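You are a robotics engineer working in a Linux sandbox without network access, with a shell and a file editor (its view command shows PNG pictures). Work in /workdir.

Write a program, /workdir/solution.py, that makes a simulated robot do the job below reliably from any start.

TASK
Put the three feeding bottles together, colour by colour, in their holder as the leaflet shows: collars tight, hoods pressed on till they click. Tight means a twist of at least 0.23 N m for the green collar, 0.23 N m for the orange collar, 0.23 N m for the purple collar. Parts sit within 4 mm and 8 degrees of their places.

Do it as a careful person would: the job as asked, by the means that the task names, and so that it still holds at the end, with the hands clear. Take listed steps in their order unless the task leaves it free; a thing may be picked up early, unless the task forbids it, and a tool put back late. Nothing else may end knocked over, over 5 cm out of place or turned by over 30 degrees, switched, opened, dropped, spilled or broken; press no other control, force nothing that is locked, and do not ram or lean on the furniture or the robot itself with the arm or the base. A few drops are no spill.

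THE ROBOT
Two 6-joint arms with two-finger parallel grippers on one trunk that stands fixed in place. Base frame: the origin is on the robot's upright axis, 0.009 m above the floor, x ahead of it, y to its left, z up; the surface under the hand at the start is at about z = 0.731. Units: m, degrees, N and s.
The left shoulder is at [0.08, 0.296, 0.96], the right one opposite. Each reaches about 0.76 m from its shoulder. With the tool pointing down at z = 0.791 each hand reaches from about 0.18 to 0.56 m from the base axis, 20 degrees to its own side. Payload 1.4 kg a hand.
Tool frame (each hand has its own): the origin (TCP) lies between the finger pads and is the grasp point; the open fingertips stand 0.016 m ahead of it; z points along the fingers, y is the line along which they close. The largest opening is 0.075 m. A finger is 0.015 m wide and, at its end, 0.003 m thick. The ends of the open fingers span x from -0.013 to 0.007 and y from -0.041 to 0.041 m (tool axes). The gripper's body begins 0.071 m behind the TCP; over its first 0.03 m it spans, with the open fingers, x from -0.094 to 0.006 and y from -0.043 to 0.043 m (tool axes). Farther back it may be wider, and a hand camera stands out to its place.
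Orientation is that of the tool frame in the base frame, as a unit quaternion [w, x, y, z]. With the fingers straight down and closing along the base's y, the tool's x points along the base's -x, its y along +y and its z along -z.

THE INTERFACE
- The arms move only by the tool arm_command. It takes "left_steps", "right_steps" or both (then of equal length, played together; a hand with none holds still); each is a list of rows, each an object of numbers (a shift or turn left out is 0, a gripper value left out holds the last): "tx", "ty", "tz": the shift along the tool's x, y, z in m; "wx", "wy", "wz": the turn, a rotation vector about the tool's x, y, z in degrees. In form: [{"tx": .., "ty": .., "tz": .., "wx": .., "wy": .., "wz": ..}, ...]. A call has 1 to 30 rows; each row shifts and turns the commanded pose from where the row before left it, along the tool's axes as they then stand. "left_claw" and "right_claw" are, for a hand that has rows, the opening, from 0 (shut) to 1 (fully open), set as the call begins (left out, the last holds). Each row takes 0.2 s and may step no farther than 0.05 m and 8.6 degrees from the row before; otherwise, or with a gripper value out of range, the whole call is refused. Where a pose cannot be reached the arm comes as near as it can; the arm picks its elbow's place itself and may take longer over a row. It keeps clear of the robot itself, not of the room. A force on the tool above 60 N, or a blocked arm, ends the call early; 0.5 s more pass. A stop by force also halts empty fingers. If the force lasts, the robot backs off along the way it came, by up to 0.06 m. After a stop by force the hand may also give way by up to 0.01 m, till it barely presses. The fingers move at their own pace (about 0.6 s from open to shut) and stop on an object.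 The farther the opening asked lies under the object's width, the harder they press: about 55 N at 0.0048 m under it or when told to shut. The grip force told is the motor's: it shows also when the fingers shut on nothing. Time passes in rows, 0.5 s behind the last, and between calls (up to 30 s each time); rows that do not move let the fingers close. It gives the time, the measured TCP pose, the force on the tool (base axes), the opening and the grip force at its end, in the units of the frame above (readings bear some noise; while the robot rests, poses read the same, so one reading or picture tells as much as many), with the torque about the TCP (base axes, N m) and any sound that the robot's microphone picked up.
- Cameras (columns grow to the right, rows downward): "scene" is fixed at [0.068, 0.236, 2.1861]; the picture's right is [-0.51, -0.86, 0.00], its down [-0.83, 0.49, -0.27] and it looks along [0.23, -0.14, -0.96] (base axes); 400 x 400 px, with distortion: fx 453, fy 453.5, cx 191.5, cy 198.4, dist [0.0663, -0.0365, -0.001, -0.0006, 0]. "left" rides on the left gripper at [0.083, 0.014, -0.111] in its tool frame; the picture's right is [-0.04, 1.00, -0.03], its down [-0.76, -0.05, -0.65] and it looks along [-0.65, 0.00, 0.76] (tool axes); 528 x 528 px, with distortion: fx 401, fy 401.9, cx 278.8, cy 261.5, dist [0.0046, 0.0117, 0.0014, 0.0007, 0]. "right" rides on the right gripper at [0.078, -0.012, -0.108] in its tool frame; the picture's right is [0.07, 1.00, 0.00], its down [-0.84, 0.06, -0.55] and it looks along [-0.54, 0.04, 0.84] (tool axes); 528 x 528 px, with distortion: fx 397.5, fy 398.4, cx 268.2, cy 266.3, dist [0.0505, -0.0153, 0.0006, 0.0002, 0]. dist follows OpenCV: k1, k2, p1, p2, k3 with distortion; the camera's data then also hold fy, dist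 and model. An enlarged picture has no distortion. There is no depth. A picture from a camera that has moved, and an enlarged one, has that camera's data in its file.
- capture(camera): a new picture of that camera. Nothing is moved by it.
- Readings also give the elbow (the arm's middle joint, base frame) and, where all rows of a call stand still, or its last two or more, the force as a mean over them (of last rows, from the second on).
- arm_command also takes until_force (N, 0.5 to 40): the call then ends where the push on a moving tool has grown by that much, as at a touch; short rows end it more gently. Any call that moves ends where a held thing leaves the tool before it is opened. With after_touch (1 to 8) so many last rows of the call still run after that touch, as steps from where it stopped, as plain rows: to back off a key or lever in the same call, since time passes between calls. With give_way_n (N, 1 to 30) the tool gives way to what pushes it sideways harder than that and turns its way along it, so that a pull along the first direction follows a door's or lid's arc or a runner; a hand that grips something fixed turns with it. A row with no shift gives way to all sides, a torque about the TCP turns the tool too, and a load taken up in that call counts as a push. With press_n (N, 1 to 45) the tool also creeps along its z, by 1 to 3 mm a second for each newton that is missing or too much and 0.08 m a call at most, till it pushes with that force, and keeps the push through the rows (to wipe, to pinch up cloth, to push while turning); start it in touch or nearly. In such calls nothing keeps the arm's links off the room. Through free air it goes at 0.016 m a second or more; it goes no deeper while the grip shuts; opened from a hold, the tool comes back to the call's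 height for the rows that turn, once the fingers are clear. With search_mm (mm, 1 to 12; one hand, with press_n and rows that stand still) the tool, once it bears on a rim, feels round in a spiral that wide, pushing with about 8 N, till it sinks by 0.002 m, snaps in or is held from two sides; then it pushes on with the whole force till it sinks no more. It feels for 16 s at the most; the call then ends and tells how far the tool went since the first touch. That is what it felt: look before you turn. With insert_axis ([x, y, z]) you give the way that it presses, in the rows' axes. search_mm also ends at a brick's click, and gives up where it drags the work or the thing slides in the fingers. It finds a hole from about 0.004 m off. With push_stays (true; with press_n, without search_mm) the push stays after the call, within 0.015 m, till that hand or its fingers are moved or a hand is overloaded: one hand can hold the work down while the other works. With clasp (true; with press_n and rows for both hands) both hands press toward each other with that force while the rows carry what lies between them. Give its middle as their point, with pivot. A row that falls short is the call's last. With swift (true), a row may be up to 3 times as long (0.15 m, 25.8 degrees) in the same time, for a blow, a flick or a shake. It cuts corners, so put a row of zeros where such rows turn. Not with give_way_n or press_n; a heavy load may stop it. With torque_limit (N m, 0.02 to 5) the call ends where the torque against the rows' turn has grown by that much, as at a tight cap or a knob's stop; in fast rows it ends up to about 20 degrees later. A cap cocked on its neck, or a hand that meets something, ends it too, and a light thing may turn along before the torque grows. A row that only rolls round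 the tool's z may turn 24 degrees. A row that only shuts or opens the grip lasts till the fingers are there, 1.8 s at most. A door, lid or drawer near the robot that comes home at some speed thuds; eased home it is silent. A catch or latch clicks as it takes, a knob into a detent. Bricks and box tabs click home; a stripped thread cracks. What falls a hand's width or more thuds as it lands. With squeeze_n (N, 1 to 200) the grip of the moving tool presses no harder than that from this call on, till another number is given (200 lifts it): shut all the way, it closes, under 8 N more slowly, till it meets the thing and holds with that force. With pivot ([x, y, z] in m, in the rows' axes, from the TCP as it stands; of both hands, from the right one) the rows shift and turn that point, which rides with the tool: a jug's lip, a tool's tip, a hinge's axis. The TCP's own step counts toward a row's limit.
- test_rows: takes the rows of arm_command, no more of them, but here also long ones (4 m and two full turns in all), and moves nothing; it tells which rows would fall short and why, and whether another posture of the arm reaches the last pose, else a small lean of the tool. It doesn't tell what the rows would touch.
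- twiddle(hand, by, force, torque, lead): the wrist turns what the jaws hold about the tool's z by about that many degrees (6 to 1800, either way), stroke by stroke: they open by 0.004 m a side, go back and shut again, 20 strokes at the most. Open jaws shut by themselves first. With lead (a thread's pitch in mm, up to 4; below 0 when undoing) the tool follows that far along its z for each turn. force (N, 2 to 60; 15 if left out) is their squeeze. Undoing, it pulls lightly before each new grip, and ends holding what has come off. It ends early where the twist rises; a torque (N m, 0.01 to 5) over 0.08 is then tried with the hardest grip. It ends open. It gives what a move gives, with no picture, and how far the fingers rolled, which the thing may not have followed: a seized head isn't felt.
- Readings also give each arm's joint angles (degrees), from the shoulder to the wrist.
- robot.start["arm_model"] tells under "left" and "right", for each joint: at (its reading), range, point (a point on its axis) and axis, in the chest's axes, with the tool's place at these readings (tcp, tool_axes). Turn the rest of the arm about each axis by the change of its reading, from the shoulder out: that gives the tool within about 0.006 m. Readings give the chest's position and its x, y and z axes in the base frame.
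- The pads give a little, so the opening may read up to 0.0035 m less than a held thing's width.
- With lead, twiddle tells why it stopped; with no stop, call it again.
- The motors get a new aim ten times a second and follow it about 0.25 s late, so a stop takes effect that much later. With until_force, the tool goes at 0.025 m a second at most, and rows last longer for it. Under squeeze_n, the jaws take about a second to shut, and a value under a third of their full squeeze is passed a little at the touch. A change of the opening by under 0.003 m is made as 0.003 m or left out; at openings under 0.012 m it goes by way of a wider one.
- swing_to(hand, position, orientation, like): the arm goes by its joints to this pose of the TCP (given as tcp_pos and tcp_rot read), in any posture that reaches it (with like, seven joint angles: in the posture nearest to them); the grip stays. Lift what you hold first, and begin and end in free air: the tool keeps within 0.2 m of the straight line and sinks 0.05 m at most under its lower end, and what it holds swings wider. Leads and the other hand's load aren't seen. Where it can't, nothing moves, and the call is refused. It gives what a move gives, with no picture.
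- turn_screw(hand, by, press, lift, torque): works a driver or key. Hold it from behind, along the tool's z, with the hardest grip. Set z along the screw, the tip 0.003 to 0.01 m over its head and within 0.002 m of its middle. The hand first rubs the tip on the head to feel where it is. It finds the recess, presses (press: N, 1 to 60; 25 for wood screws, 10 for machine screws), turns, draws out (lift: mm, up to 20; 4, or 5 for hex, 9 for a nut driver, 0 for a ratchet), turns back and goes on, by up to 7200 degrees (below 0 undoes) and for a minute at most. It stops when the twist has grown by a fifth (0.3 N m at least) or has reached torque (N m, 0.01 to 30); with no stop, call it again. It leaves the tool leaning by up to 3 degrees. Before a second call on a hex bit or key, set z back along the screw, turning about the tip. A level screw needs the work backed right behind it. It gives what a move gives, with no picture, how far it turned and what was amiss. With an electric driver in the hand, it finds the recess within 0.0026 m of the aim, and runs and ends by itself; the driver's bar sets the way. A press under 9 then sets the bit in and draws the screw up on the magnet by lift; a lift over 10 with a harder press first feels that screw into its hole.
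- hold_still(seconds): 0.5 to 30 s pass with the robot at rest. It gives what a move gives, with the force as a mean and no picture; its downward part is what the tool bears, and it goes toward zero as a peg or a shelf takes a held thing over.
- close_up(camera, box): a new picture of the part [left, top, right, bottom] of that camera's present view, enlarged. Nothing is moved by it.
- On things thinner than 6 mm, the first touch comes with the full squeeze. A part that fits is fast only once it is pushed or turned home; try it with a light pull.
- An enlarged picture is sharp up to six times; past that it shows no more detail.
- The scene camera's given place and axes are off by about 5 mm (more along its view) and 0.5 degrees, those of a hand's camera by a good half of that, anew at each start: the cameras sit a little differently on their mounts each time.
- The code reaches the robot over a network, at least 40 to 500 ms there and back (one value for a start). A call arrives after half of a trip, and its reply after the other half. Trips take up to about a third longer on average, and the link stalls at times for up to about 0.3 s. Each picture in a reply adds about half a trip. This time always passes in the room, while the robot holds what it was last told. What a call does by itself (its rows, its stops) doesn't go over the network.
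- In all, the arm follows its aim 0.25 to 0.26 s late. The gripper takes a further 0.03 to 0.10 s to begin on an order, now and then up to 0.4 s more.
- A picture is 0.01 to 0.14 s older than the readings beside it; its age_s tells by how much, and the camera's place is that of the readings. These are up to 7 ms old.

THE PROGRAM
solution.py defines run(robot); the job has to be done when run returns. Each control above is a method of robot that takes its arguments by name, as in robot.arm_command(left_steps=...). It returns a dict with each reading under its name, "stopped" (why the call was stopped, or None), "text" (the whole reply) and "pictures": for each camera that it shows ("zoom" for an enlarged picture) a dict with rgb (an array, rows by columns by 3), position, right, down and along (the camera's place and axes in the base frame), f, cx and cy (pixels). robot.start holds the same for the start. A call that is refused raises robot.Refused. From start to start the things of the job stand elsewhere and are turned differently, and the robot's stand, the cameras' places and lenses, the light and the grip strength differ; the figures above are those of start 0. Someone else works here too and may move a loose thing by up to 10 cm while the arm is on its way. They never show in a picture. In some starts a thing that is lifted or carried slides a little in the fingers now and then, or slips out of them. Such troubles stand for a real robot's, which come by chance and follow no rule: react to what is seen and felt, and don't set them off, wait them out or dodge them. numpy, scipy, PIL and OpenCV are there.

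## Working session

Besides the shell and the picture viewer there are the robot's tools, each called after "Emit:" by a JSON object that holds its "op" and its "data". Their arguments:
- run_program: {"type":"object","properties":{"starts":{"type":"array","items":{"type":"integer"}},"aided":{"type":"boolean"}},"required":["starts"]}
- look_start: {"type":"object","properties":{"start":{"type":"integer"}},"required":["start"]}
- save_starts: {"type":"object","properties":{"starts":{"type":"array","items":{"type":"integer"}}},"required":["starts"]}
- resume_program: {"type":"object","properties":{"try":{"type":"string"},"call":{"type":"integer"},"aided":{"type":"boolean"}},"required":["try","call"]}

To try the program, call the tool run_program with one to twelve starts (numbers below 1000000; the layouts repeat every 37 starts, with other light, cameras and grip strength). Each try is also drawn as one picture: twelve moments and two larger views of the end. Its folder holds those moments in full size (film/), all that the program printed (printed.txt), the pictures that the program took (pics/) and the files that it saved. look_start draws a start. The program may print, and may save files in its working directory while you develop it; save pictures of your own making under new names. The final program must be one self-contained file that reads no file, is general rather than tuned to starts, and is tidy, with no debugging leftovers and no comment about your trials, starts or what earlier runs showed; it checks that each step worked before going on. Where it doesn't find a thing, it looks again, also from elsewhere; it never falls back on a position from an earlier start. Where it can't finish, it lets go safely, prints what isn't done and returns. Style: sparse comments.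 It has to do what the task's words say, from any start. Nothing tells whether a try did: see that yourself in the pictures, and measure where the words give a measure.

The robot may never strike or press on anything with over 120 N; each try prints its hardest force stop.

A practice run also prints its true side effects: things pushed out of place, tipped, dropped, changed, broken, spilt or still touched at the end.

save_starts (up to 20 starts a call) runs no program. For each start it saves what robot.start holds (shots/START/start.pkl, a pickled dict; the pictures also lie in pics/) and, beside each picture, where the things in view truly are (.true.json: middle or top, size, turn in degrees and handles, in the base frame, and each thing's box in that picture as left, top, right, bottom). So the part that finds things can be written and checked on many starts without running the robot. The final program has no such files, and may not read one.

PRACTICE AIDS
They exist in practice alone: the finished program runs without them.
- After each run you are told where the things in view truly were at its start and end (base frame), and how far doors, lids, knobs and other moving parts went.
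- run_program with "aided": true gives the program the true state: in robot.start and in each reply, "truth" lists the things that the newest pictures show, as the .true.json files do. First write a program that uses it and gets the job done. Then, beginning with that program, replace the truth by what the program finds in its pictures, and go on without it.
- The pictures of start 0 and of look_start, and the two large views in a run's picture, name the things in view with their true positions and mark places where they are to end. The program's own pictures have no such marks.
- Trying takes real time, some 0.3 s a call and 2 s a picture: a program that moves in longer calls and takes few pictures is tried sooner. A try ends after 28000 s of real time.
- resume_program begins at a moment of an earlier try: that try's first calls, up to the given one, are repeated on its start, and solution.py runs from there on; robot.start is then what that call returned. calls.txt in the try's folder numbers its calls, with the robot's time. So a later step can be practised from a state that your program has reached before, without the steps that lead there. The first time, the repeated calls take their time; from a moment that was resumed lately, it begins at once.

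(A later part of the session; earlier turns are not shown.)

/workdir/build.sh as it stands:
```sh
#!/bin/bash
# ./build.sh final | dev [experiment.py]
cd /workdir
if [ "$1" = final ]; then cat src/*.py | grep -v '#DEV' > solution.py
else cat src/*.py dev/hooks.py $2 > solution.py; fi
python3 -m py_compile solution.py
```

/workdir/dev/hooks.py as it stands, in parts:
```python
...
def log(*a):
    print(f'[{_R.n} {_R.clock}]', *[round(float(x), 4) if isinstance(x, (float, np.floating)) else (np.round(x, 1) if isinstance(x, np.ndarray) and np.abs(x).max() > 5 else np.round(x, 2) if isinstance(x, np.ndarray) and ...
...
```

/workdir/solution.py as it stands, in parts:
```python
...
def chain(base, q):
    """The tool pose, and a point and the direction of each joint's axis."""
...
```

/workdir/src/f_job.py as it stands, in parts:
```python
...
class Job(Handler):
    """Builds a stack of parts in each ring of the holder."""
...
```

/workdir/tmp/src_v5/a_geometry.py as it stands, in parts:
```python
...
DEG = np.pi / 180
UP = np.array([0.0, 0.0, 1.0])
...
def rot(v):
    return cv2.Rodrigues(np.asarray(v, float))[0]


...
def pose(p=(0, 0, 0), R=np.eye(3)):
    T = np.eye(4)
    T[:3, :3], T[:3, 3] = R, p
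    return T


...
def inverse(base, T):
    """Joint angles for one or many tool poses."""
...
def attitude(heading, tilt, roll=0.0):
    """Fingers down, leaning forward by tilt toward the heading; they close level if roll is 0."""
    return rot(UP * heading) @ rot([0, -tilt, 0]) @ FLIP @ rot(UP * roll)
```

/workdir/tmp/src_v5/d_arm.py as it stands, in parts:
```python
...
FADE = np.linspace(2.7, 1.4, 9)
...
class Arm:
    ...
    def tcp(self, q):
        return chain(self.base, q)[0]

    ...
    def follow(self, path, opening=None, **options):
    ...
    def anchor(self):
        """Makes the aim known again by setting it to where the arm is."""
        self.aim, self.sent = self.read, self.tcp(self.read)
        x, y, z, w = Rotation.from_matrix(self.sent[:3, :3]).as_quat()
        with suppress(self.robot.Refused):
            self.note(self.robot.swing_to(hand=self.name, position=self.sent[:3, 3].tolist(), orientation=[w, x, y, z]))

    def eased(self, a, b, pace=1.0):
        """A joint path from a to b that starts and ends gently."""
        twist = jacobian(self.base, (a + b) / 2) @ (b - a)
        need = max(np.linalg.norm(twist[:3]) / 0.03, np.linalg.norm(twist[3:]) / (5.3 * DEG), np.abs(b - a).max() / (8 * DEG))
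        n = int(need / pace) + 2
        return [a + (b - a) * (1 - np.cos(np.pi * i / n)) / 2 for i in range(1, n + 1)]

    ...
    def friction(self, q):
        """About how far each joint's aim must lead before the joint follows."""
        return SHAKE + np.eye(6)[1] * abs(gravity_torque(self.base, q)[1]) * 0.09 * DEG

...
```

View /workdir/tmp/a.png

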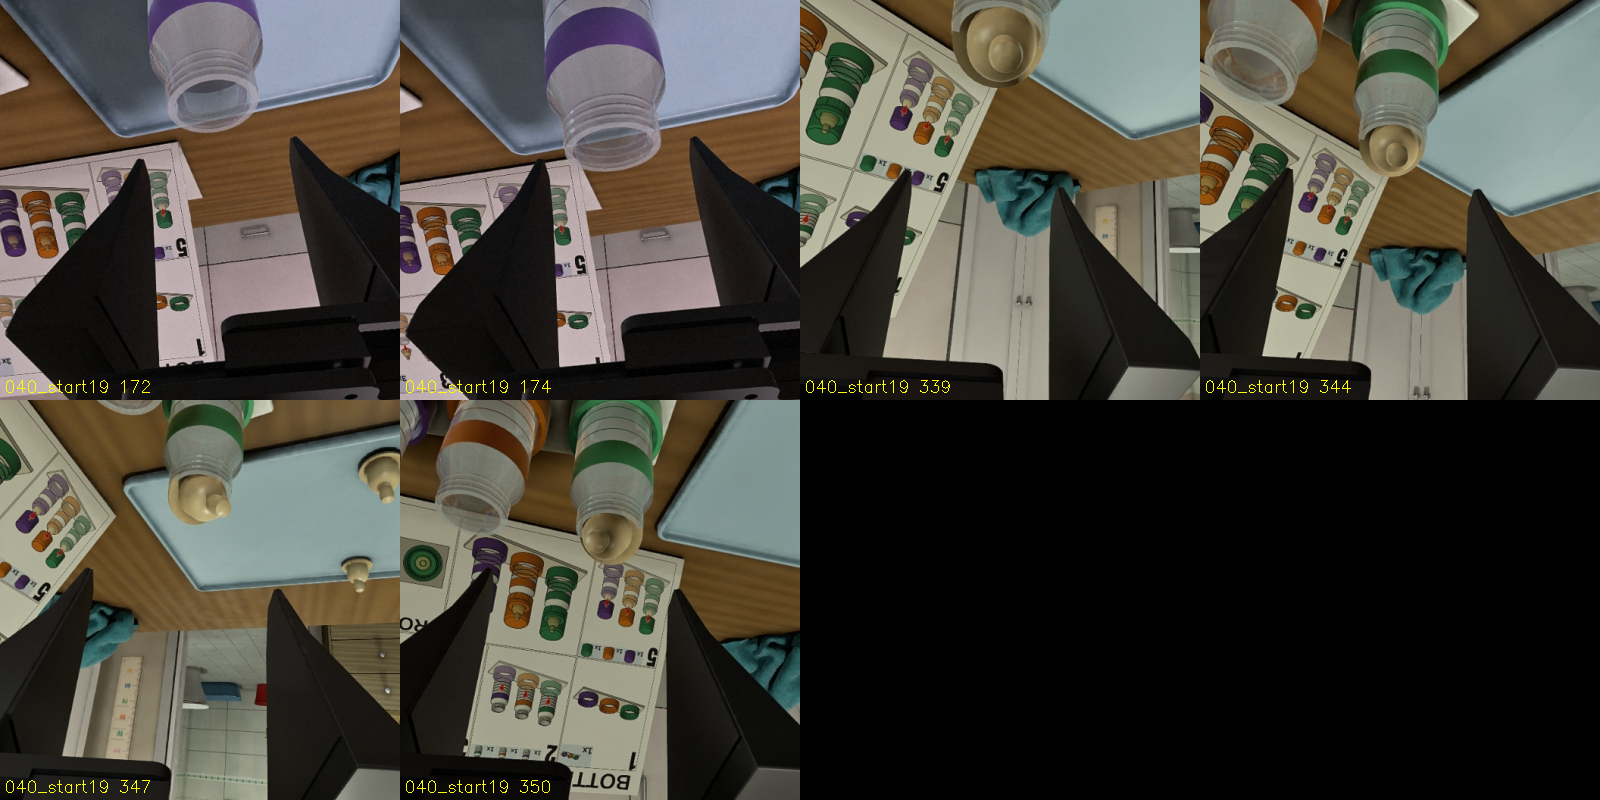

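```bash
cd /workdir; cat > tmp/an_settle.py <<'EOF'
import re,sys,pickle,numpy as np
np.set_printoptions(precision=2,suppress=True,linewidth=200)
for d in sys.argv[1:]:
    st,n0,calls=pickle.load(open(f'runs/{d}/calls.pkl','rb'))
    R={'left':[],'right':[]}
    for l in open(f'runs/{d}/log.txt'):
        m=re.match(r'\[(\d+) [\d.]+\] settle \[(.*?)\] \[(.*?)\]',l)
        if m:
            n=int(m[1]); c=calls[n-1-n0]; a='left' if 'left_steps' in c[1] else 'right'
            R[a].append(np.r_[np.linalg.norm(np.array(m[2].split(),float)),np.array(m[3].split(),float),c[2][a+'_joint angles'][1:3]])
    for a,r in R.items():
        if not r: continue
        r=np.array(r); print(d,a,len(r),'err p50/90',np.percentile(r[:,0],[50,90]),'mean',r[:,1:7].mean(0),'sd',r[:,1:7].std(0))
EOF
python3 tmp/an_settle.py 040_start{0,19,20,18,28} 031_start{0,19,20,18,7} 033_start7
```

```text
040_start0 left 23 err p50/90 [1.08 3.32] mean [ 0.02  0.15  0.38 -0.02 -0.15  0.05] sd [0.06 0.15 0.34 0.18 0.08 0.06]
040_start0 right 4 err p50/90 [1.97 4.09] mean [ 0.    0.07  0.58 -0.11 -0.14  0.04] sd [0.06 0.29 0.22 0.07 0.09 0.05]
040_start19 left 32 err p50/90 [2.07 5.14] mean [ 0.01  0.24  0.56 -0.01 -0.06  0.05] sd [0.12 0.32 0.49 0.49 0.11 0.11]
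040_start19 right 171 err p50/90 [2.11 4.25] mean [ 0.05  0.2   0.53 -0.13 -0.09  0.05] sd [0.07 0.31 0.58 0.38 0.22 0.1 ]
040_start20 left 89 err p50/90 [1.54 2.97] mean [ 0.06  0.16  0.48 -0.08 -0.04  0.06] sd [0.05 0.25 0.28 0.23 0.12 0.11]
040_start20 right 4 err p50/90 [1.43 2.21] mean [ 0.01  0.09  0.55 -0.06 -0.29  0.05] sd [0.04 0.12 0.25 0.1  0.21 0.08]
040_start18 left 11 err p50/90 [1.84 5.09] mean [-0.02  0.21  0.45 -0.14 -0.01  0.11] sd [0.11 0.22 0.73 0.4  0.17 0.11]
040_start18 right 119 err p50/90 [2.13 5.08] mean [-0.01  0.17  0.45 -0.05 -0.14  0.09] sd [0.09 0.3  0.64 0.37 0.16 0.11]
040_start28 left 10 err p50/90 [0.63 1.38] mean [ 0.05  0.1   0.17 -0.05 -0.1  -0.01] sd [0.09 0.16 0.2  0.14 0.09 0.12]
031_start0 left 50 err p50/90 [1.22 2.14] mean [ 0.03  0.17  0.47 -0.04 -0.1   0.03] sd [0.06 0.22 0.31 0.25 0.13 0.08]
031_start0 right 28 err p50/90 [1.62 2.83] mean [ 0.02  0.09  0.51 -0.11 -0.12  0.06] sd [0.06 0.25 0.44 0.27 0.08 0.08]
031_start19 left 37 err p50/90 [2.25 4.71] mean [-0.03  0.35  0.47  0.03 -0.03  0.07] sd [0.13 0.3  0.58 0.41 0.14 0.11]
031_start19 right 286 err p50/90 [10.58 13.28] mean [ 1.06 -0.36  2.06 -1.33  0.74 -0.66] sd [0.59 0.58 1.08 0.78 0.48 0.42]
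031_start20 left 81 err p50/90 [1.31 2.62] mean [ 0.07  0.16  0.47 -0.05 -0.04  0.02] sd [0.06 0.26 0.29 0.22 0.18 0.11]
031_start20 right 15 err p50/90 [2.05 3.27] mean [ 0.04  0.18  0.35 -0.   -0.21  0.03] sd [0.05 0.31 0.35 0.19 0.12 0.07]
031_start18 left 17 err p50/90 [1.44 4.34] mean [-0.    0.2   0.38 -0.04 -0.01  0.11] sd [0.08 0.3  0.68 0.4  0.11 0.1 ]
031_start18 right 103 err p50/90 [2.68 5.39] mean [ 0.23  0.39  1.09 -0.66  0.53 -0.22] sd [0.25 0.54 0.79 0.59 0.51 0.31]
031_start7 left 58 err p50/90 [1.68 2.9 ] mean [-0.    0.17  0.43 -0.08 -0.03  0.05] sd [0.1  0.25 0.55 0.31 0.13 0.1 ]
031_start7 right 57 err p50/90 [1.36 2.75] mean [-0.02  0.21  0.35 -0.04 -0.13  0.08] sd [0.08 0.24 0.3  0.22 0.14 0.15]
033_start7 left 4 err p50/90 [1.86 5.02] mean [-0.04  0.38  0.21  0.18 -0.08  0.02] sd [0.1  0.26 0.48 0.2  0.17 0.16]
033_start7 right 33 err p50/90 [1.23 1.88] mean [ 0.02  0.24  0.34 -0.08 -0.05  0.06] sd [0.08 0.19 0.27 0.24 0.13 0.13]
```

```bash
cd /workdir; cat > tmp/an_settle2.py <<'EOF'
import re,sys,pickle,numpy as np
np.set_printoptions(precision=2,suppress=True,linewidth=200)
for d,a in [x.split(':') for x in sys.argv[1:]]:
    st,n0,calls=pickle.load(open(f'runs/{d}/calls.pkl','rb')); R=[]
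    for l in open(f'runs/{d}/log.txt'):
        m=re.match(r'\[(\d+) [\d.]+\] settle \[(.*?)\] \[(.*?)\]',l)
        if m:
            n=int(m[1]); c=calls[n-1-n0]
            if a+'_steps' in c[1]: R.append(np.r_[n,len(c[1][a+'_steps']),c[2]['clock']-calls[n-2-n0][2].get('clock',np.nan),np.array(m[3].split(),float),c[2][a+'_joint angles'][1:5]])
    r=np.array(R)
    for name,k in (('11',r[:,1]==11),('odd',(r[:,1]%2==1)&(r[:,1]>11)),('even',r[:,1]%2==0)):
        if k.any(): print(d,a,name,k.sum(),r[k,3:9].mean(0),r[k,3:9].std(0))
    k=r[:,1]==11
    print(np.histogram(r[k,5],np.arange(-1,2.3,.25))[0])
    for lo,hi in ((0,40),(40,55),(55,70),(70,120)):
        j=k&(r[:,9]>=lo)&(r[:,9]<hi)
        if j.any(): print('  shoulder',lo,j.sum(),r[j,3:9].mean(0),r[j,3:9].std(0))
EOF
python3 tmp/an_settle2.py 040_start19:right 040_start18:right 040_start20:left; ls dev
```

```text
040_start19 right 11 144 [ 0.05  0.23  0.55 -0.13 -0.1   0.05] [0.07 0.3  0.59 0.4  0.23 0.1 ]
040_start19 right odd 18 [ 0.04  0.04  0.52 -0.13 -0.07  0.09] [0.09 0.34 0.43 0.32 0.13 0.09]
040_start19 right even 9 [ 0.08  0.    0.29 -0.06 -0.11  0.02] [0.07 0.21 0.57 0.31 0.09 0.08]
[ 3  3  4 10 18 22 37 16 13 10  4  1  1]
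  shoulder 0 27 [ 0.04  0.32  0.36 -0.1  -0.07  0.03] [0.08 0.16 0.24 0.16 0.15 0.08]
  shoulder 40 72 [ 0.05  0.27  0.61 -0.16  0.    0.04] [0.07 0.26 0.48 0.3  0.13 0.09]
  shoulder 55 36 [ 0.05  0.07  0.58 -0.28 -0.14  0.04] [0.07 0.41 0.92 0.47 0.08 0.12]
040_start18 right 11 93 [-0.01  0.21  0.48 -0.06 -0.15  0.09] [0.09 0.29 0.68 0.39 0.17 0.1 ]
040_start18 right odd 18 [-0.03  0.01  0.37 -0.06 -0.05  0.13] [0.09 0.3  0.53 0.32 0.12 0.12]
040_start18 right even 8 [ 0.05  0.04  0.2   0.04 -0.21  0.01] [0.08 0.25 0.28 0.2  0.13 0.14]
[ 0  2  3 11  9 25 16  7  5  5  3  3  0]
  shoulder 0 15 [-0.01  0.36  0.4  -0.   -0.04  0.1 ] [0.07 0.23 0.3  0.28 0.1  0.11]
  shoulder 40 33 [-0.03  0.19  0.59 -0.14 -0.16  0.09] [0.08 0.29 0.55 0.3  0.09 0.1 ]
  shoulder 55 41 [-0.01  0.19  0.44 -0.07 -0.12  0.09] [0.1  0.3  0.86 0.44 0.12 0.11]
040_start20 left 11 62 [ 0.05  0.27  0.48 -0.11 -0.02  0.09] [0.05 0.18 0.29 0.24 0.13 0.1 ]
040_start20 left odd 12 [ 0.04 -0.17  0.64 -0.13 -0.04  0.07] [0.05 0.15 0.2  0.14 0.07 0.09]
040_start20 left even 15 [ 0.08 -0.01  0.34  0.08 -0.11 -0.06] [0.04 0.21 0.24 0.17 0.09 0.08]
[ 0  0  0  3  7 24 18  8  1  1  0  0  0]
  shoulder 0 19 [ 0.06  0.29  0.54 -0.16 -0.03  0.1 ] [0.06 0.12 0.22 0.17 0.07 0.12]
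  shoulder 40 29 [ 0.06  0.29  0.56 -0.13 -0.05  0.09] [0.05 0.16 0.3  0.17 0.07 0.09]
  shoulder 55 5 [ 0.01  0.35  0.17 -0.03 -0.01  0.07] [0.03 0.2  0.24 0.21 0.06 0.06]
  shoulder 70 3 [ 0.06 -0.2   0.21 -0.43 -0.11  0.12] [0.03 0.14 0.16 0.36 0.04 0.04]
ba0.py
col.py
drift.py
e1.py
e2.py
e3.py
e4.py
edge_stats.py
err0.py
err1.py
err2.py
err3.py
fr.py
fric.py
hm.py
hooks.py
hv.py
kin.py
lay.py
laypic.py
lib.py
log.txt
m.py
meet.py
meet2.py
mont.py
nq.py
plan_all.py
pm.py
sim.py
stats.py
stiff.py
stiff2.py
t1.py
t10.py
t4.py
t5.py
t6.py
t7.py
t8.py
t9.py
toy.py
tr.py
tw.py
vis0.py
wb.py
x1.py
```

```bash
cd /workdir; sed -n 1,60p dev/sim.py | cut -c1-200; ls runs/0{09,10,11,12,13}*/ | head -40; grep -n -i "shake\|fade" dev/e*.py | cut -c1-200 | head
```

```text
# offline smoke test: a kinematic robot that renders the shapes
from lib import *
import sys
def smoke(ck_run):
    pass
runs/009_start12/:
calls.pkl
calls.txt
film
film.png
log.txt
pics
printed.txt
solution.py

runs/009_start19/:
calls.pkl
calls.txt
ck_59_survey.pkl
film
film.png
log.txt
pics
printed.txt
solution.py

runs/009_start34/:
calls.pkl
calls.txt
ck_51_survey.pkl
film
film.png
log.txt
pics
printed.txt
solution.py

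runs/010_start12/:
calls.pkl
calls.txt
ck_61_survey.pkl
film
film.png
log.txt
pics
```

```bash
cd /workdir; cat > tmp/x_shake.py <<'EOF'

def experiment(robot):
    job = Job(robot); arm = job.right; arm.anchor(); rng = np.random.default_rng(1); out = []
    alt = lambda a: np.asarray(a) * (-1) ** np.arange(len(a))
    one = np.ones(6); fl = np.array([1, 1, -1, 1, 1, 1.])
    cur = alt(np.r_[2.5, FADE]); lng = alt(np.linspace(2.7, 0.5, 16)); slow = np.repeat(alt(np.linspace(1.7, 0.6, 8)), 2)
    stag = np.outer(np.r_[cur, [0] * 6], one); stag[:, 2] = lng
    stag2 = np.outer(np.r_[alt([2.5] * 6), cur], one); stag2[:, 2] = np.r_[cur, [0] * 6]
    pats = {'cur': np.outer(cur, one), 'long': np.outer(lng, one), 'slow': np.outer(slow, one), 'flip': np.outer(cur, fl),
            'slowflip': np.outer(slow, fl), 'stag': stag, 'stag2': stag2}
    for far, tilt, n in ((0.63, 35, 10), (0.45, 10, 6)):
        h = -25 * DEG
        T = pose(arm.base + rot(UP * h) @ [far, 0, -0.02], attitude(h, tilt * DEG)); q = inverse(arm.base, T)
        arm.follow(arm.eased(arm.aim, q)); log('posture', q / DEG)
        for name, P in pats.items():
            R = []
            for i in range(n):
                d = rng.normal(size=6) * [1, 1, 2, 2, 2, 2] * DEG
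                arm.follow([q + d, q + d] + list(q + P * arm.friction(q)) + [q])
                R.append(np.r_[(arm.read - q) / DEG, (arm.tcp(arm.read) - T)[:3, 3] * 1000])
            R = np.array(R); out.append((far, name, R))
            log(name, R[:, :6].mean(0).round(2), R[:, :6].std(0).round(2), np.linalg.norm(R[:, 6:].std(0)).round(2))
    pickle.dump(out, open('shake.pkl', 'wb'))
EOF
./build.sh dev tmp/x_shake.py
```

```text
(no output)
```

Emit:
{"op": "run_program", "data": {"starts": [18,19,7], "aided": true}}

```text
start 18: the program ran to its end; ended at 17 s after 7 calls; force stops 0; side effects: none; picture: runs/041_start18/film.png
truly, at the start (base frame, m): bottle holder middle [0.572, -0.184, 0.753], turned -111.0 degrees; green feeding bottle middle [0.662, 0.181, 0.794], turned 124.0 degrees; silicone nipple middle [0.526, 0.241, 0.763], turned 161.0 degrees; orange feeding bottle middle [0.595, 0.159, 0.794], turned -139.0 degrees; silicone nipple middle [0.514, 0.152, 0.763], turned 19.0 degrees; purple feeding bottle middle [0.635, 0.056, 0.794], turned -174.0 degrees; silicone nipple middle [0.5, 0.049, 0.763], turned 79.0 degrees; green collar middle [0.446, -0.395, 0.752], turned 31.0 degrees; green hood middle [0.528, -0.565, 0.765], turned -58.0 degrees; orange collar middle [0.407, -0.511, 0.752], turned -41.0 degrees; orange hood middle [0.548, -0.504, 0.765], turned 154.0 degrees; purple collar middle [0.442, -0.459, 0.752], turned -22.0 degrees; purple hood middle [0.581, -0.438, 0.765], turned -148.0 degrees; collar tray middle [0.484, -0.481, 0.744], turned -115.0 degrees; bottle tray middle [0.579, 0.139, 0.744], turned -100.0 degrees
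truly, at the end (base frame, m): bottle holder middle [0.572, -0.184, 0.753], turned -111.0 degrees; green feeding bottle middle [0.662, 0.181, 0.794], turned 124.0 degrees; silicone nipple middle [0.526, 0.241, 0.763], turned 161.0 degrees; orange feeding bottle middle [0.595, 0.159, 0.794], turned -139.0 degrees; silicone nipple middle [0.514, 0.152, 0.763], turned 19.0 degrees; purple feeding bottle middle [0.635, 0.056, 0.794], turned -174.0 degrees; silicone nipple middle [0.5, 0.049, 0.763], turned 79.0 degrees; green collar middle [0.446, -0.395, 0.752], turned 31.0 degrees; green hood middle [0.528, -0.565, 0.765], turned -58.0 degrees; orange collar middle [0.407, -0.511, 0.752], turned -41.0 degrees; orange hood middle [0.548, -0.504, 0.765], turned 154.0 degrees; purple collar middle [0.442, -0.459, 0.752], turned -22.0 degrees; purple hood middle [0.581, -0.438, 0.765], turned -148.0 degrees; collar tray middle [0.484, -0.481, 0.744], turned -115.0 degrees; bottle set leaflet middle [0.842, -0.206, 0.87], turned -94.0 degrees; bottle tray middle [0.579, 0.139, 0.744], turned -100.0 degrees
CRASH

start 19: the program ran to its end; ended at 9 s after 5 calls; force stops 0; side effects: none; picture: runs/041_start19/film.png
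truly, at the start (base frame, m): bottle holder middle [0.594, -0.107, 0.746], turned -93.0 degrees; green feeding bottle middle [0.687, 0.084, 0.788], turned -99.0 degrees; silicone nipple middle [0.515, 0.295, 0.757], turned 101.0 degrees; orange feeding bottle middle [0.686, 0.235, 0.788], turned -4.0 degrees; silicone nipple middle [0.5, 0.209, 0.757], turned -18.0 degrees; purple feeding bottle middle [0.594, 0.172, 0.788], turned 142.0 degrees; silicone nipple middle [0.478, 0.112, 0.757], turned -18.0 degrees; green collar middle [0.402, -0.35, 0.745], turned -29.0 degrees; green hood middle [0.532, -0.39, 0.759], turned 109.0 degrees; orange collar middle [0.423, -0.42, 0.745], turned -137.0 degrees; orange hood middle [0.562, -0.323, 0.759], turned -32.0 degrees; purple collar middle [0.442, -0.483, 0.745], turned 90.0 degrees; purple hood middle [0.556, -0.48, 0.759], turned -179.0 degrees; collar tray middle [0.496, -0.407, 0.737], turned -83.0 degrees
truly, at the end (base frame, m): bottle holder middle [0.594, -0.107, 0.746], turned -93.0 degrees; green feeding bottle middle [0.687, 0.084, 0.788], turned -99.0 degrees; silicone nipple middle [0.515, 0.295, 0.757], turned 101.0 degrees; orange feeding bottle middle [0.686, 0.235, 0.788], turned -4.0 degrees; silicone nipple middle [0.5, 0.209, 0.757], turned -18.0 degrees; purple feeding bottle middle [0.594, 0.172, 0.788], turned 142.0 degrees; silicone nipple middle [0.478, 0.112, 0.757], turned -18.0 degrees; green collar middle [0.402, -0.35, 0.745], turned -29.0 degrees; green hood middle [0.532, -0.39, 0.759], turned 109.0 degrees; orange collar middle [0.423, -0.42, 0.745], turned -137.0 degrees; orange hood middle [0.562, -0.323, 0.759], turned -32.0 degrees; purple collar middle [0.442, -0.483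, 0.745], turned 90.0 degrees; purple hood middle [0.556, -0.48, 0.759], turned -179.0 degrees; collar tray middle [0.496, -0.407, 0.737], turned -83.0 degrees
CRASH

start 7: the program ran to its end; ended at 44 s after 15 calls; force stops 0; side effects: none; picture: runs/041_start7/film.png
truly, at the start (base frame, m): bottle holder middle [0.452, -0.059, 0.763], turned -98.0 degrees; green feeding bottle middle [0.539, 0.27, 0.801], turned 75.0 degrees; silicone nipple middle [0.385, 0.312, 0.773], turned 25.0 degrees; orange feeding bottle middle [0.518, 0.15, 0.801], turned -167.0 degrees; silicone nipple middle [0.383, 0.253, 0.773], turned -53.0 degrees; purple feeding bottle middle [0.499, 0.224, 0.801], turned -34.0 degrees; silicone nipple middle [0.365, 0.194, 0.773], turned 93.0 degrees; green collar middle [0.305, -0.397, 0.763], turned 100.0 degrees; green hood middle [0.413, -0.443, 0.775], turned 98.0 degrees; orange collar middle [0.343, -0.333, 0.763], turned -178.0 degrees; orange hood middle [0.43, -0.297, 0.775], turned -37.0 degrees; purple collar middle [0.323, -0.28, 0.763], turned -113.0 degrees; purple hood middle [0.421, -0.36, 0.775], turned -74.0 degrees; collar tray middle [0.378, -0.358, 0.756], turned -99.0 degrees; bottle tray middle [0.457, 0.238, 0.756], turned -98.0 degrees
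truly, at the end (base frame, m): bottle holder middle [0.452, -0.059, 0.763], turned -98.0 degrees; green feeding bottle middle [0.539, 0.27, 0.801], turned 75.0 degrees; silicone nipple middle [0.385, 0.312, 0.773], turned 25.0 degrees; orange feeding bottle middle [0.518, 0.15, 0.801], turned -167.0 degrees; silicone nipple middle [0.383, 0.253, 0.773], turned -53.0 degrees; purple feeding bottle middle [0.499, 0.224, 0.801], turned -34.0 degrees; silicone nipple middle [0.365, 0.194, 0.773], turned 93.0 degrees; green collar middle [0.305, -0.397, 0.763], turned 100.0 degrees; green hood middle [0.413, -0.443, 0.775], turned 98.0 degrees; orange collar middle [0.343, -0.333, 0.763], turned -178.0 degrees; orange hood middle [0.43, -0.297, 0.775], turned -37.0 degrees; purple collar middle [0.323, -0.28, 0.763], turned -113.0 degrees; purple hood middle [0.421, -0.36, 0.775], turned -74.0 degrees; collar tray middle [0.378, -0.358, 0.756], turned -99.0 degrees; bottle tray middle [0.457, 0.238, 0.756], turned -98.0 degrees
CRASH
```

```bash
cd /workdir; for s in 18 19 7; do ./L 041_start$s | cut -d' ' -f3-; done
```

```text
posture [-25. 68.3 13.8 62.9 0. 0.]
>> arm_command None ["right hand out of reach, approached as far as the arm can: row 5 (row 5: the arm cant take that pose from this posture; short by 0.012 m and 2.0 degrees)"]
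Traceback (most recent call last):
"solution.py", line 1948, in run
(experiment if experiment in globals() else _run)(_R)

"solution.py", line 1972, in experiment
+ d, q + d] + list(q + P * arm.friction(q)) + [q])

"solution.py", line 846, in follow
Trouble(f"the {self.name} arm was stopped ({reply[stopped] or out of reach})")
right arm was stopped (out of reach)

cpu 0.0357
posture [-25. 68.3 13.8 62.9 0. 0.]
>> arm_command None ["right hand out of reach, approached as far as the arm can: row 7 (row 7: the arm cant take that pose from this posture; short by 0.011 m and 2.0 degrees)"]
Traceback (most recent call last):
"solution.py", line 1948, in run
(experiment if experiment in globals() else _run)(_R)

"solution.py", line 1972, in experiment
+ d, q + d] + list(q + P * arm.friction(q)) + [q])

"solution.py", line 846, in follow
Trouble(f"the {self.name} arm was stopped ({reply[stopped] or out of reach})")
right arm was stopped (out of reach)

cpu 0.0219
posture [-25. 68.3 13.8 62.9 0. 0.]
cur [-0.1 -0.1 7.7 0.1 0. 0.2] [0.12 1.19 2.49 1.13 0.09 0.12] 10.29
>> arm_command None ["right hand out of reach, approached as far as the arm can: row 6 (row 6: the arm cant take that pose from this posture; short by 0.027 m and 4.0 degrees)"]
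Traceback (most recent call last):
"solution.py", line 1948, in run
(experiment if experiment in globals() else _run)(_R)

"solution.py", line 1972, in experiment
+ d, q + d] + list(q + P * arm.friction(q)) + [q])

"solution.py", line 846, in follow
Trouble(f"the {self.name} arm was stopped ({reply[stopped] or out of reach})")
right arm was stopped (out of reach)

cpu 0.089
```

```bash
cd /workdir; python3 - <<'EOF'
import solution as S,numpy as np
for q in ([-25,62,45,43,0,0],[-25,42,75,48,0,0]):
    print(S.chain(np.array([.06,-.296,.96]),np.radians(q))[0][:3,3])
EOF
sed -i 's/for far, tilt, n in ((0.63, 35, 10), (0.45, 10, 6)):/for far, n in (([-25,62,45,43,0,0], 10), ([-25,42,75,48,0,0], 6)):/; s/T = pose(arm.base + rot.*/q = np.radians(far); T = arm.tcp(q)/' tmp/x_shake.py; ./build.sh dev tmp/x_shake.py
```

```text
[ 0.592 -0.544  0.84 ]
[ 0.479 -0.491  0.855]
```

```bash
cd /workdir; sed -i 's/\[-25,62,45,43,0,0\]/[-25,58,43,48,0,0]/; s/\[-25,42,75,48,0,0\]/[-25,40,72,50,0,0]/' tmp/x_shake.py; ./build.sh dev tmp/x_shake.py
```

```text
(no output)
```

Emit:
{"op": "run_program", "data": {"starts": [18,19], "aided": true}}

```text
start 18: the program ran to its end; ended at 133 s after 33 calls; force stops 0; side effects: none; picture: runs/042_start18/film.png
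truly, at the start (base frame, m): bottle holder middle [0.572, -0.184, 0.753], turned -111.0 degrees; green feeding bottle middle [0.662, 0.181, 0.794], turned 124.0 degrees; silicone nipple middle [0.526, 0.241, 0.763], turned 161.0 degrees; orange feeding bottle middle [0.595, 0.159, 0.794], turned -139.0 degrees; silicone nipple middle [0.514, 0.152, 0.763], turned 19.0 degrees; purple feeding bottle middle [0.635, 0.056, 0.794], turned -174.0 degrees; silicone nipple middle [0.5, 0.049, 0.763], turned 79.0 degrees; green collar middle [0.446, -0.395, 0.752], turned 31.0 degrees; green hood middle [0.528, -0.565, 0.765], turned -58.0 degrees; orange collar middle [0.407, -0.511, 0.752], turned -41.0 degrees; orange hood middle [0.548, -0.504, 0.765], turned 154.0 degrees; purple collar middle [0.442, -0.459, 0.752], turned -22.0 degrees; purple hood middle [0.581, -0.438, 0.765], turned -148.0 degrees; collar tray middle [0.484, -0.481, 0.744], turned -115.0 degrees; bottle tray middle [0.579, 0.139, 0.744], turned -100.0 degrees
truly, at the end (base frame, m): bottle holder middle [0.572, -0.184, 0.753], turned -111.0 degrees; green feeding bottle middle [0.662, 0.181, 0.794], turned 124.0 degrees; silicone nipple middle [0.526, 0.241, 0.763], turned 161.0 degrees; orange feeding bottle middle [0.595, 0.159, 0.794], turned -139.0 degrees; silicone nipple middle [0.514, 0.152, 0.763], turned 19.0 degrees; purple feeding bottle middle [0.635, 0.056, 0.794], turned -174.0 degrees; silicone nipple middle [0.5, 0.049, 0.763], turned 79.0 degrees; green collar middle [0.446, -0.395, 0.752], turned 31.0 degrees; orange hood middle [0.548, -0.504, 0.765], turned 154.0 degrees; purple collar middle [0.442, -0.459, 0.752], turned -22.0 degrees; purple hood middle [0.581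, -0.438, 0.765], turned -148.0 degrees; collar tray middle [0.484, -0.481, 0.744], turned -115.0 degrees; bottle tray middle [0.579, 0.139, 0.744], turned -100.0 degrees; bottle set leaflet middle [0.842, -0.206, 0.87], turned -94.0 degrees
CRASH

start 19: the program ran to its end; ended at 133 s after 33 calls; force stops 0; side effects: none; picture: runs/042_start19/film.png
truly, at the start (base frame, m): bottle holder middle [0.594, -0.107, 0.746], turned -93.0 degrees; green feeding bottle middle [0.687, 0.084, 0.788], turned -99.0 degrees; silicone nipple middle [0.515, 0.295, 0.757], turned 101.0 degrees; orange feeding bottle middle [0.686, 0.235, 0.788], turned -4.0 degrees; silicone nipple middle [0.5, 0.209, 0.757], turned -18.0 degrees; purple feeding bottle middle [0.594, 0.172, 0.788], turned 142.0 degrees; silicone nipple middle [0.478, 0.112, 0.757], turned -18.0 degrees; green collar middle [0.402, -0.35, 0.745], turned -29.0 degrees; green hood middle [0.532, -0.39, 0.759], turned 109.0 degrees; orange collar middle [0.423, -0.42, 0.745], turned -137.0 degrees; orange hood middle [0.562, -0.323, 0.759], turned -32.0 degrees; purple collar middle [0.442, -0.483, 0.745], turned 90.0 degrees; purple hood middle [0.556, -0.48, 0.759], turned -179.0 degrees; collar tray middle [0.496, -0.407, 0.737], turned -83.0 degrees
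truly, at the end (base frame, m): bottle holder middle [0.594, -0.107, 0.746], turned -93.0 degrees; green feeding bottle middle [0.687, 0.084, 0.788], turned -99.0 degrees; silicone nipple middle [0.515, 0.295, 0.757], turned 101.0 degrees; orange feeding bottle middle [0.686, 0.235, 0.788], turned -4.0 degrees; silicone nipple middle [0.5, 0.209, 0.757], turned -18.0 degrees; purple feeding bottle middle [0.594, 0.172, 0.788], turned 142.0 degrees; silicone nipple middle [0.478, 0.112, 0.757], turned -18.0 degrees; green collar middle [0.402, -0.35, 0.745], turned -29.0 degrees; green hood middle [0.532, -0.39, 0.759], turned 109.0 degrees; orange collar middle [0.423, -0.42, 0.745], turned -137.0 degrees; orange hood middle [0.562, -0.323, 0.759], turned -32.0 degrees; purple collar middle [0.442, -0.483, 0.745], turned 90.0 degrees; purple hood middle [0.556, -0.48, 0.759], turned -179.0 degrees; collar tray middle [0.496, -0.407, 0.737], turned -83.0 degrees
CRASH
```

```bash
cd /workdir; for s in 18 19; do ./L 042_start$s | cut -d' ' -f3-; done
```

```text
posture [-25. 58. 43. 48. 0. 0.]
cur [0.02 -0.1 0.78 -0.33 -0.11 0.08] [0.1 0.7 1. 0.64 0.06 0.12] 3.65
long [0.06 0.5 0.52 -0.08 -0.13 0.01] [0.08 0.52 0.75 0.43 0.1 0.13] 6.24
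slow [0.07 0.26 0.42 -0.01 -0.08 -0.01] [0.06 0.34 0.89 0.49 0.05 0.1] 5.07
REFUSED arm_command row 4 steps farther than a row can; nothing moved
Traceback (most recent call last):
"solution.py", line 1948, in run
(experiment if experiment in globals() else _run)(_R)

"solution.py", line 1972, in experiment
+ d, q + d] + list(q + P * arm.friction(q)) + [q])

"solution.py", line 837, in follow
Trouble(f"a move was refused ({refusal})") from None
move was refused (row 4 steps farther than a row can; nothing moved)

cpu 0.2412
posture [-25. 58. 43. 48. 0. 0.]
cur [0.02 0.21 0.37 -0.01 -0.01 0.04] [0.08 0.34 0.96 0.56 0.15 0.13] 3.42
long [0.08 0.26 0.48 -0.12 -0.05 -0.07] [0.1 0.3 0.3 0.18 0.06 0.06] 4.26
slow [-0.02 0.58 0.06 0.08 0.03 -0.] [0.06 0.22 0.44 0.21 0.08 0.06] 2.73
REFUSED arm_command row 4 steps farther than a row can; nothing moved
Traceback (most recent call last):
"solution.py", line 1948, in run
(experiment if experiment in globals() else _run)(_R)

"solution.py", line 1972, in experiment
+ d, q + d] + list(q + P * arm.friction(q)) + [q])

"solution.py", line 837, in follow
Trouble(f"a move was refused ({refusal})") from None
move was refused (row 4 steps farther than a row can; nothing moved)

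cpu 0.2316
```

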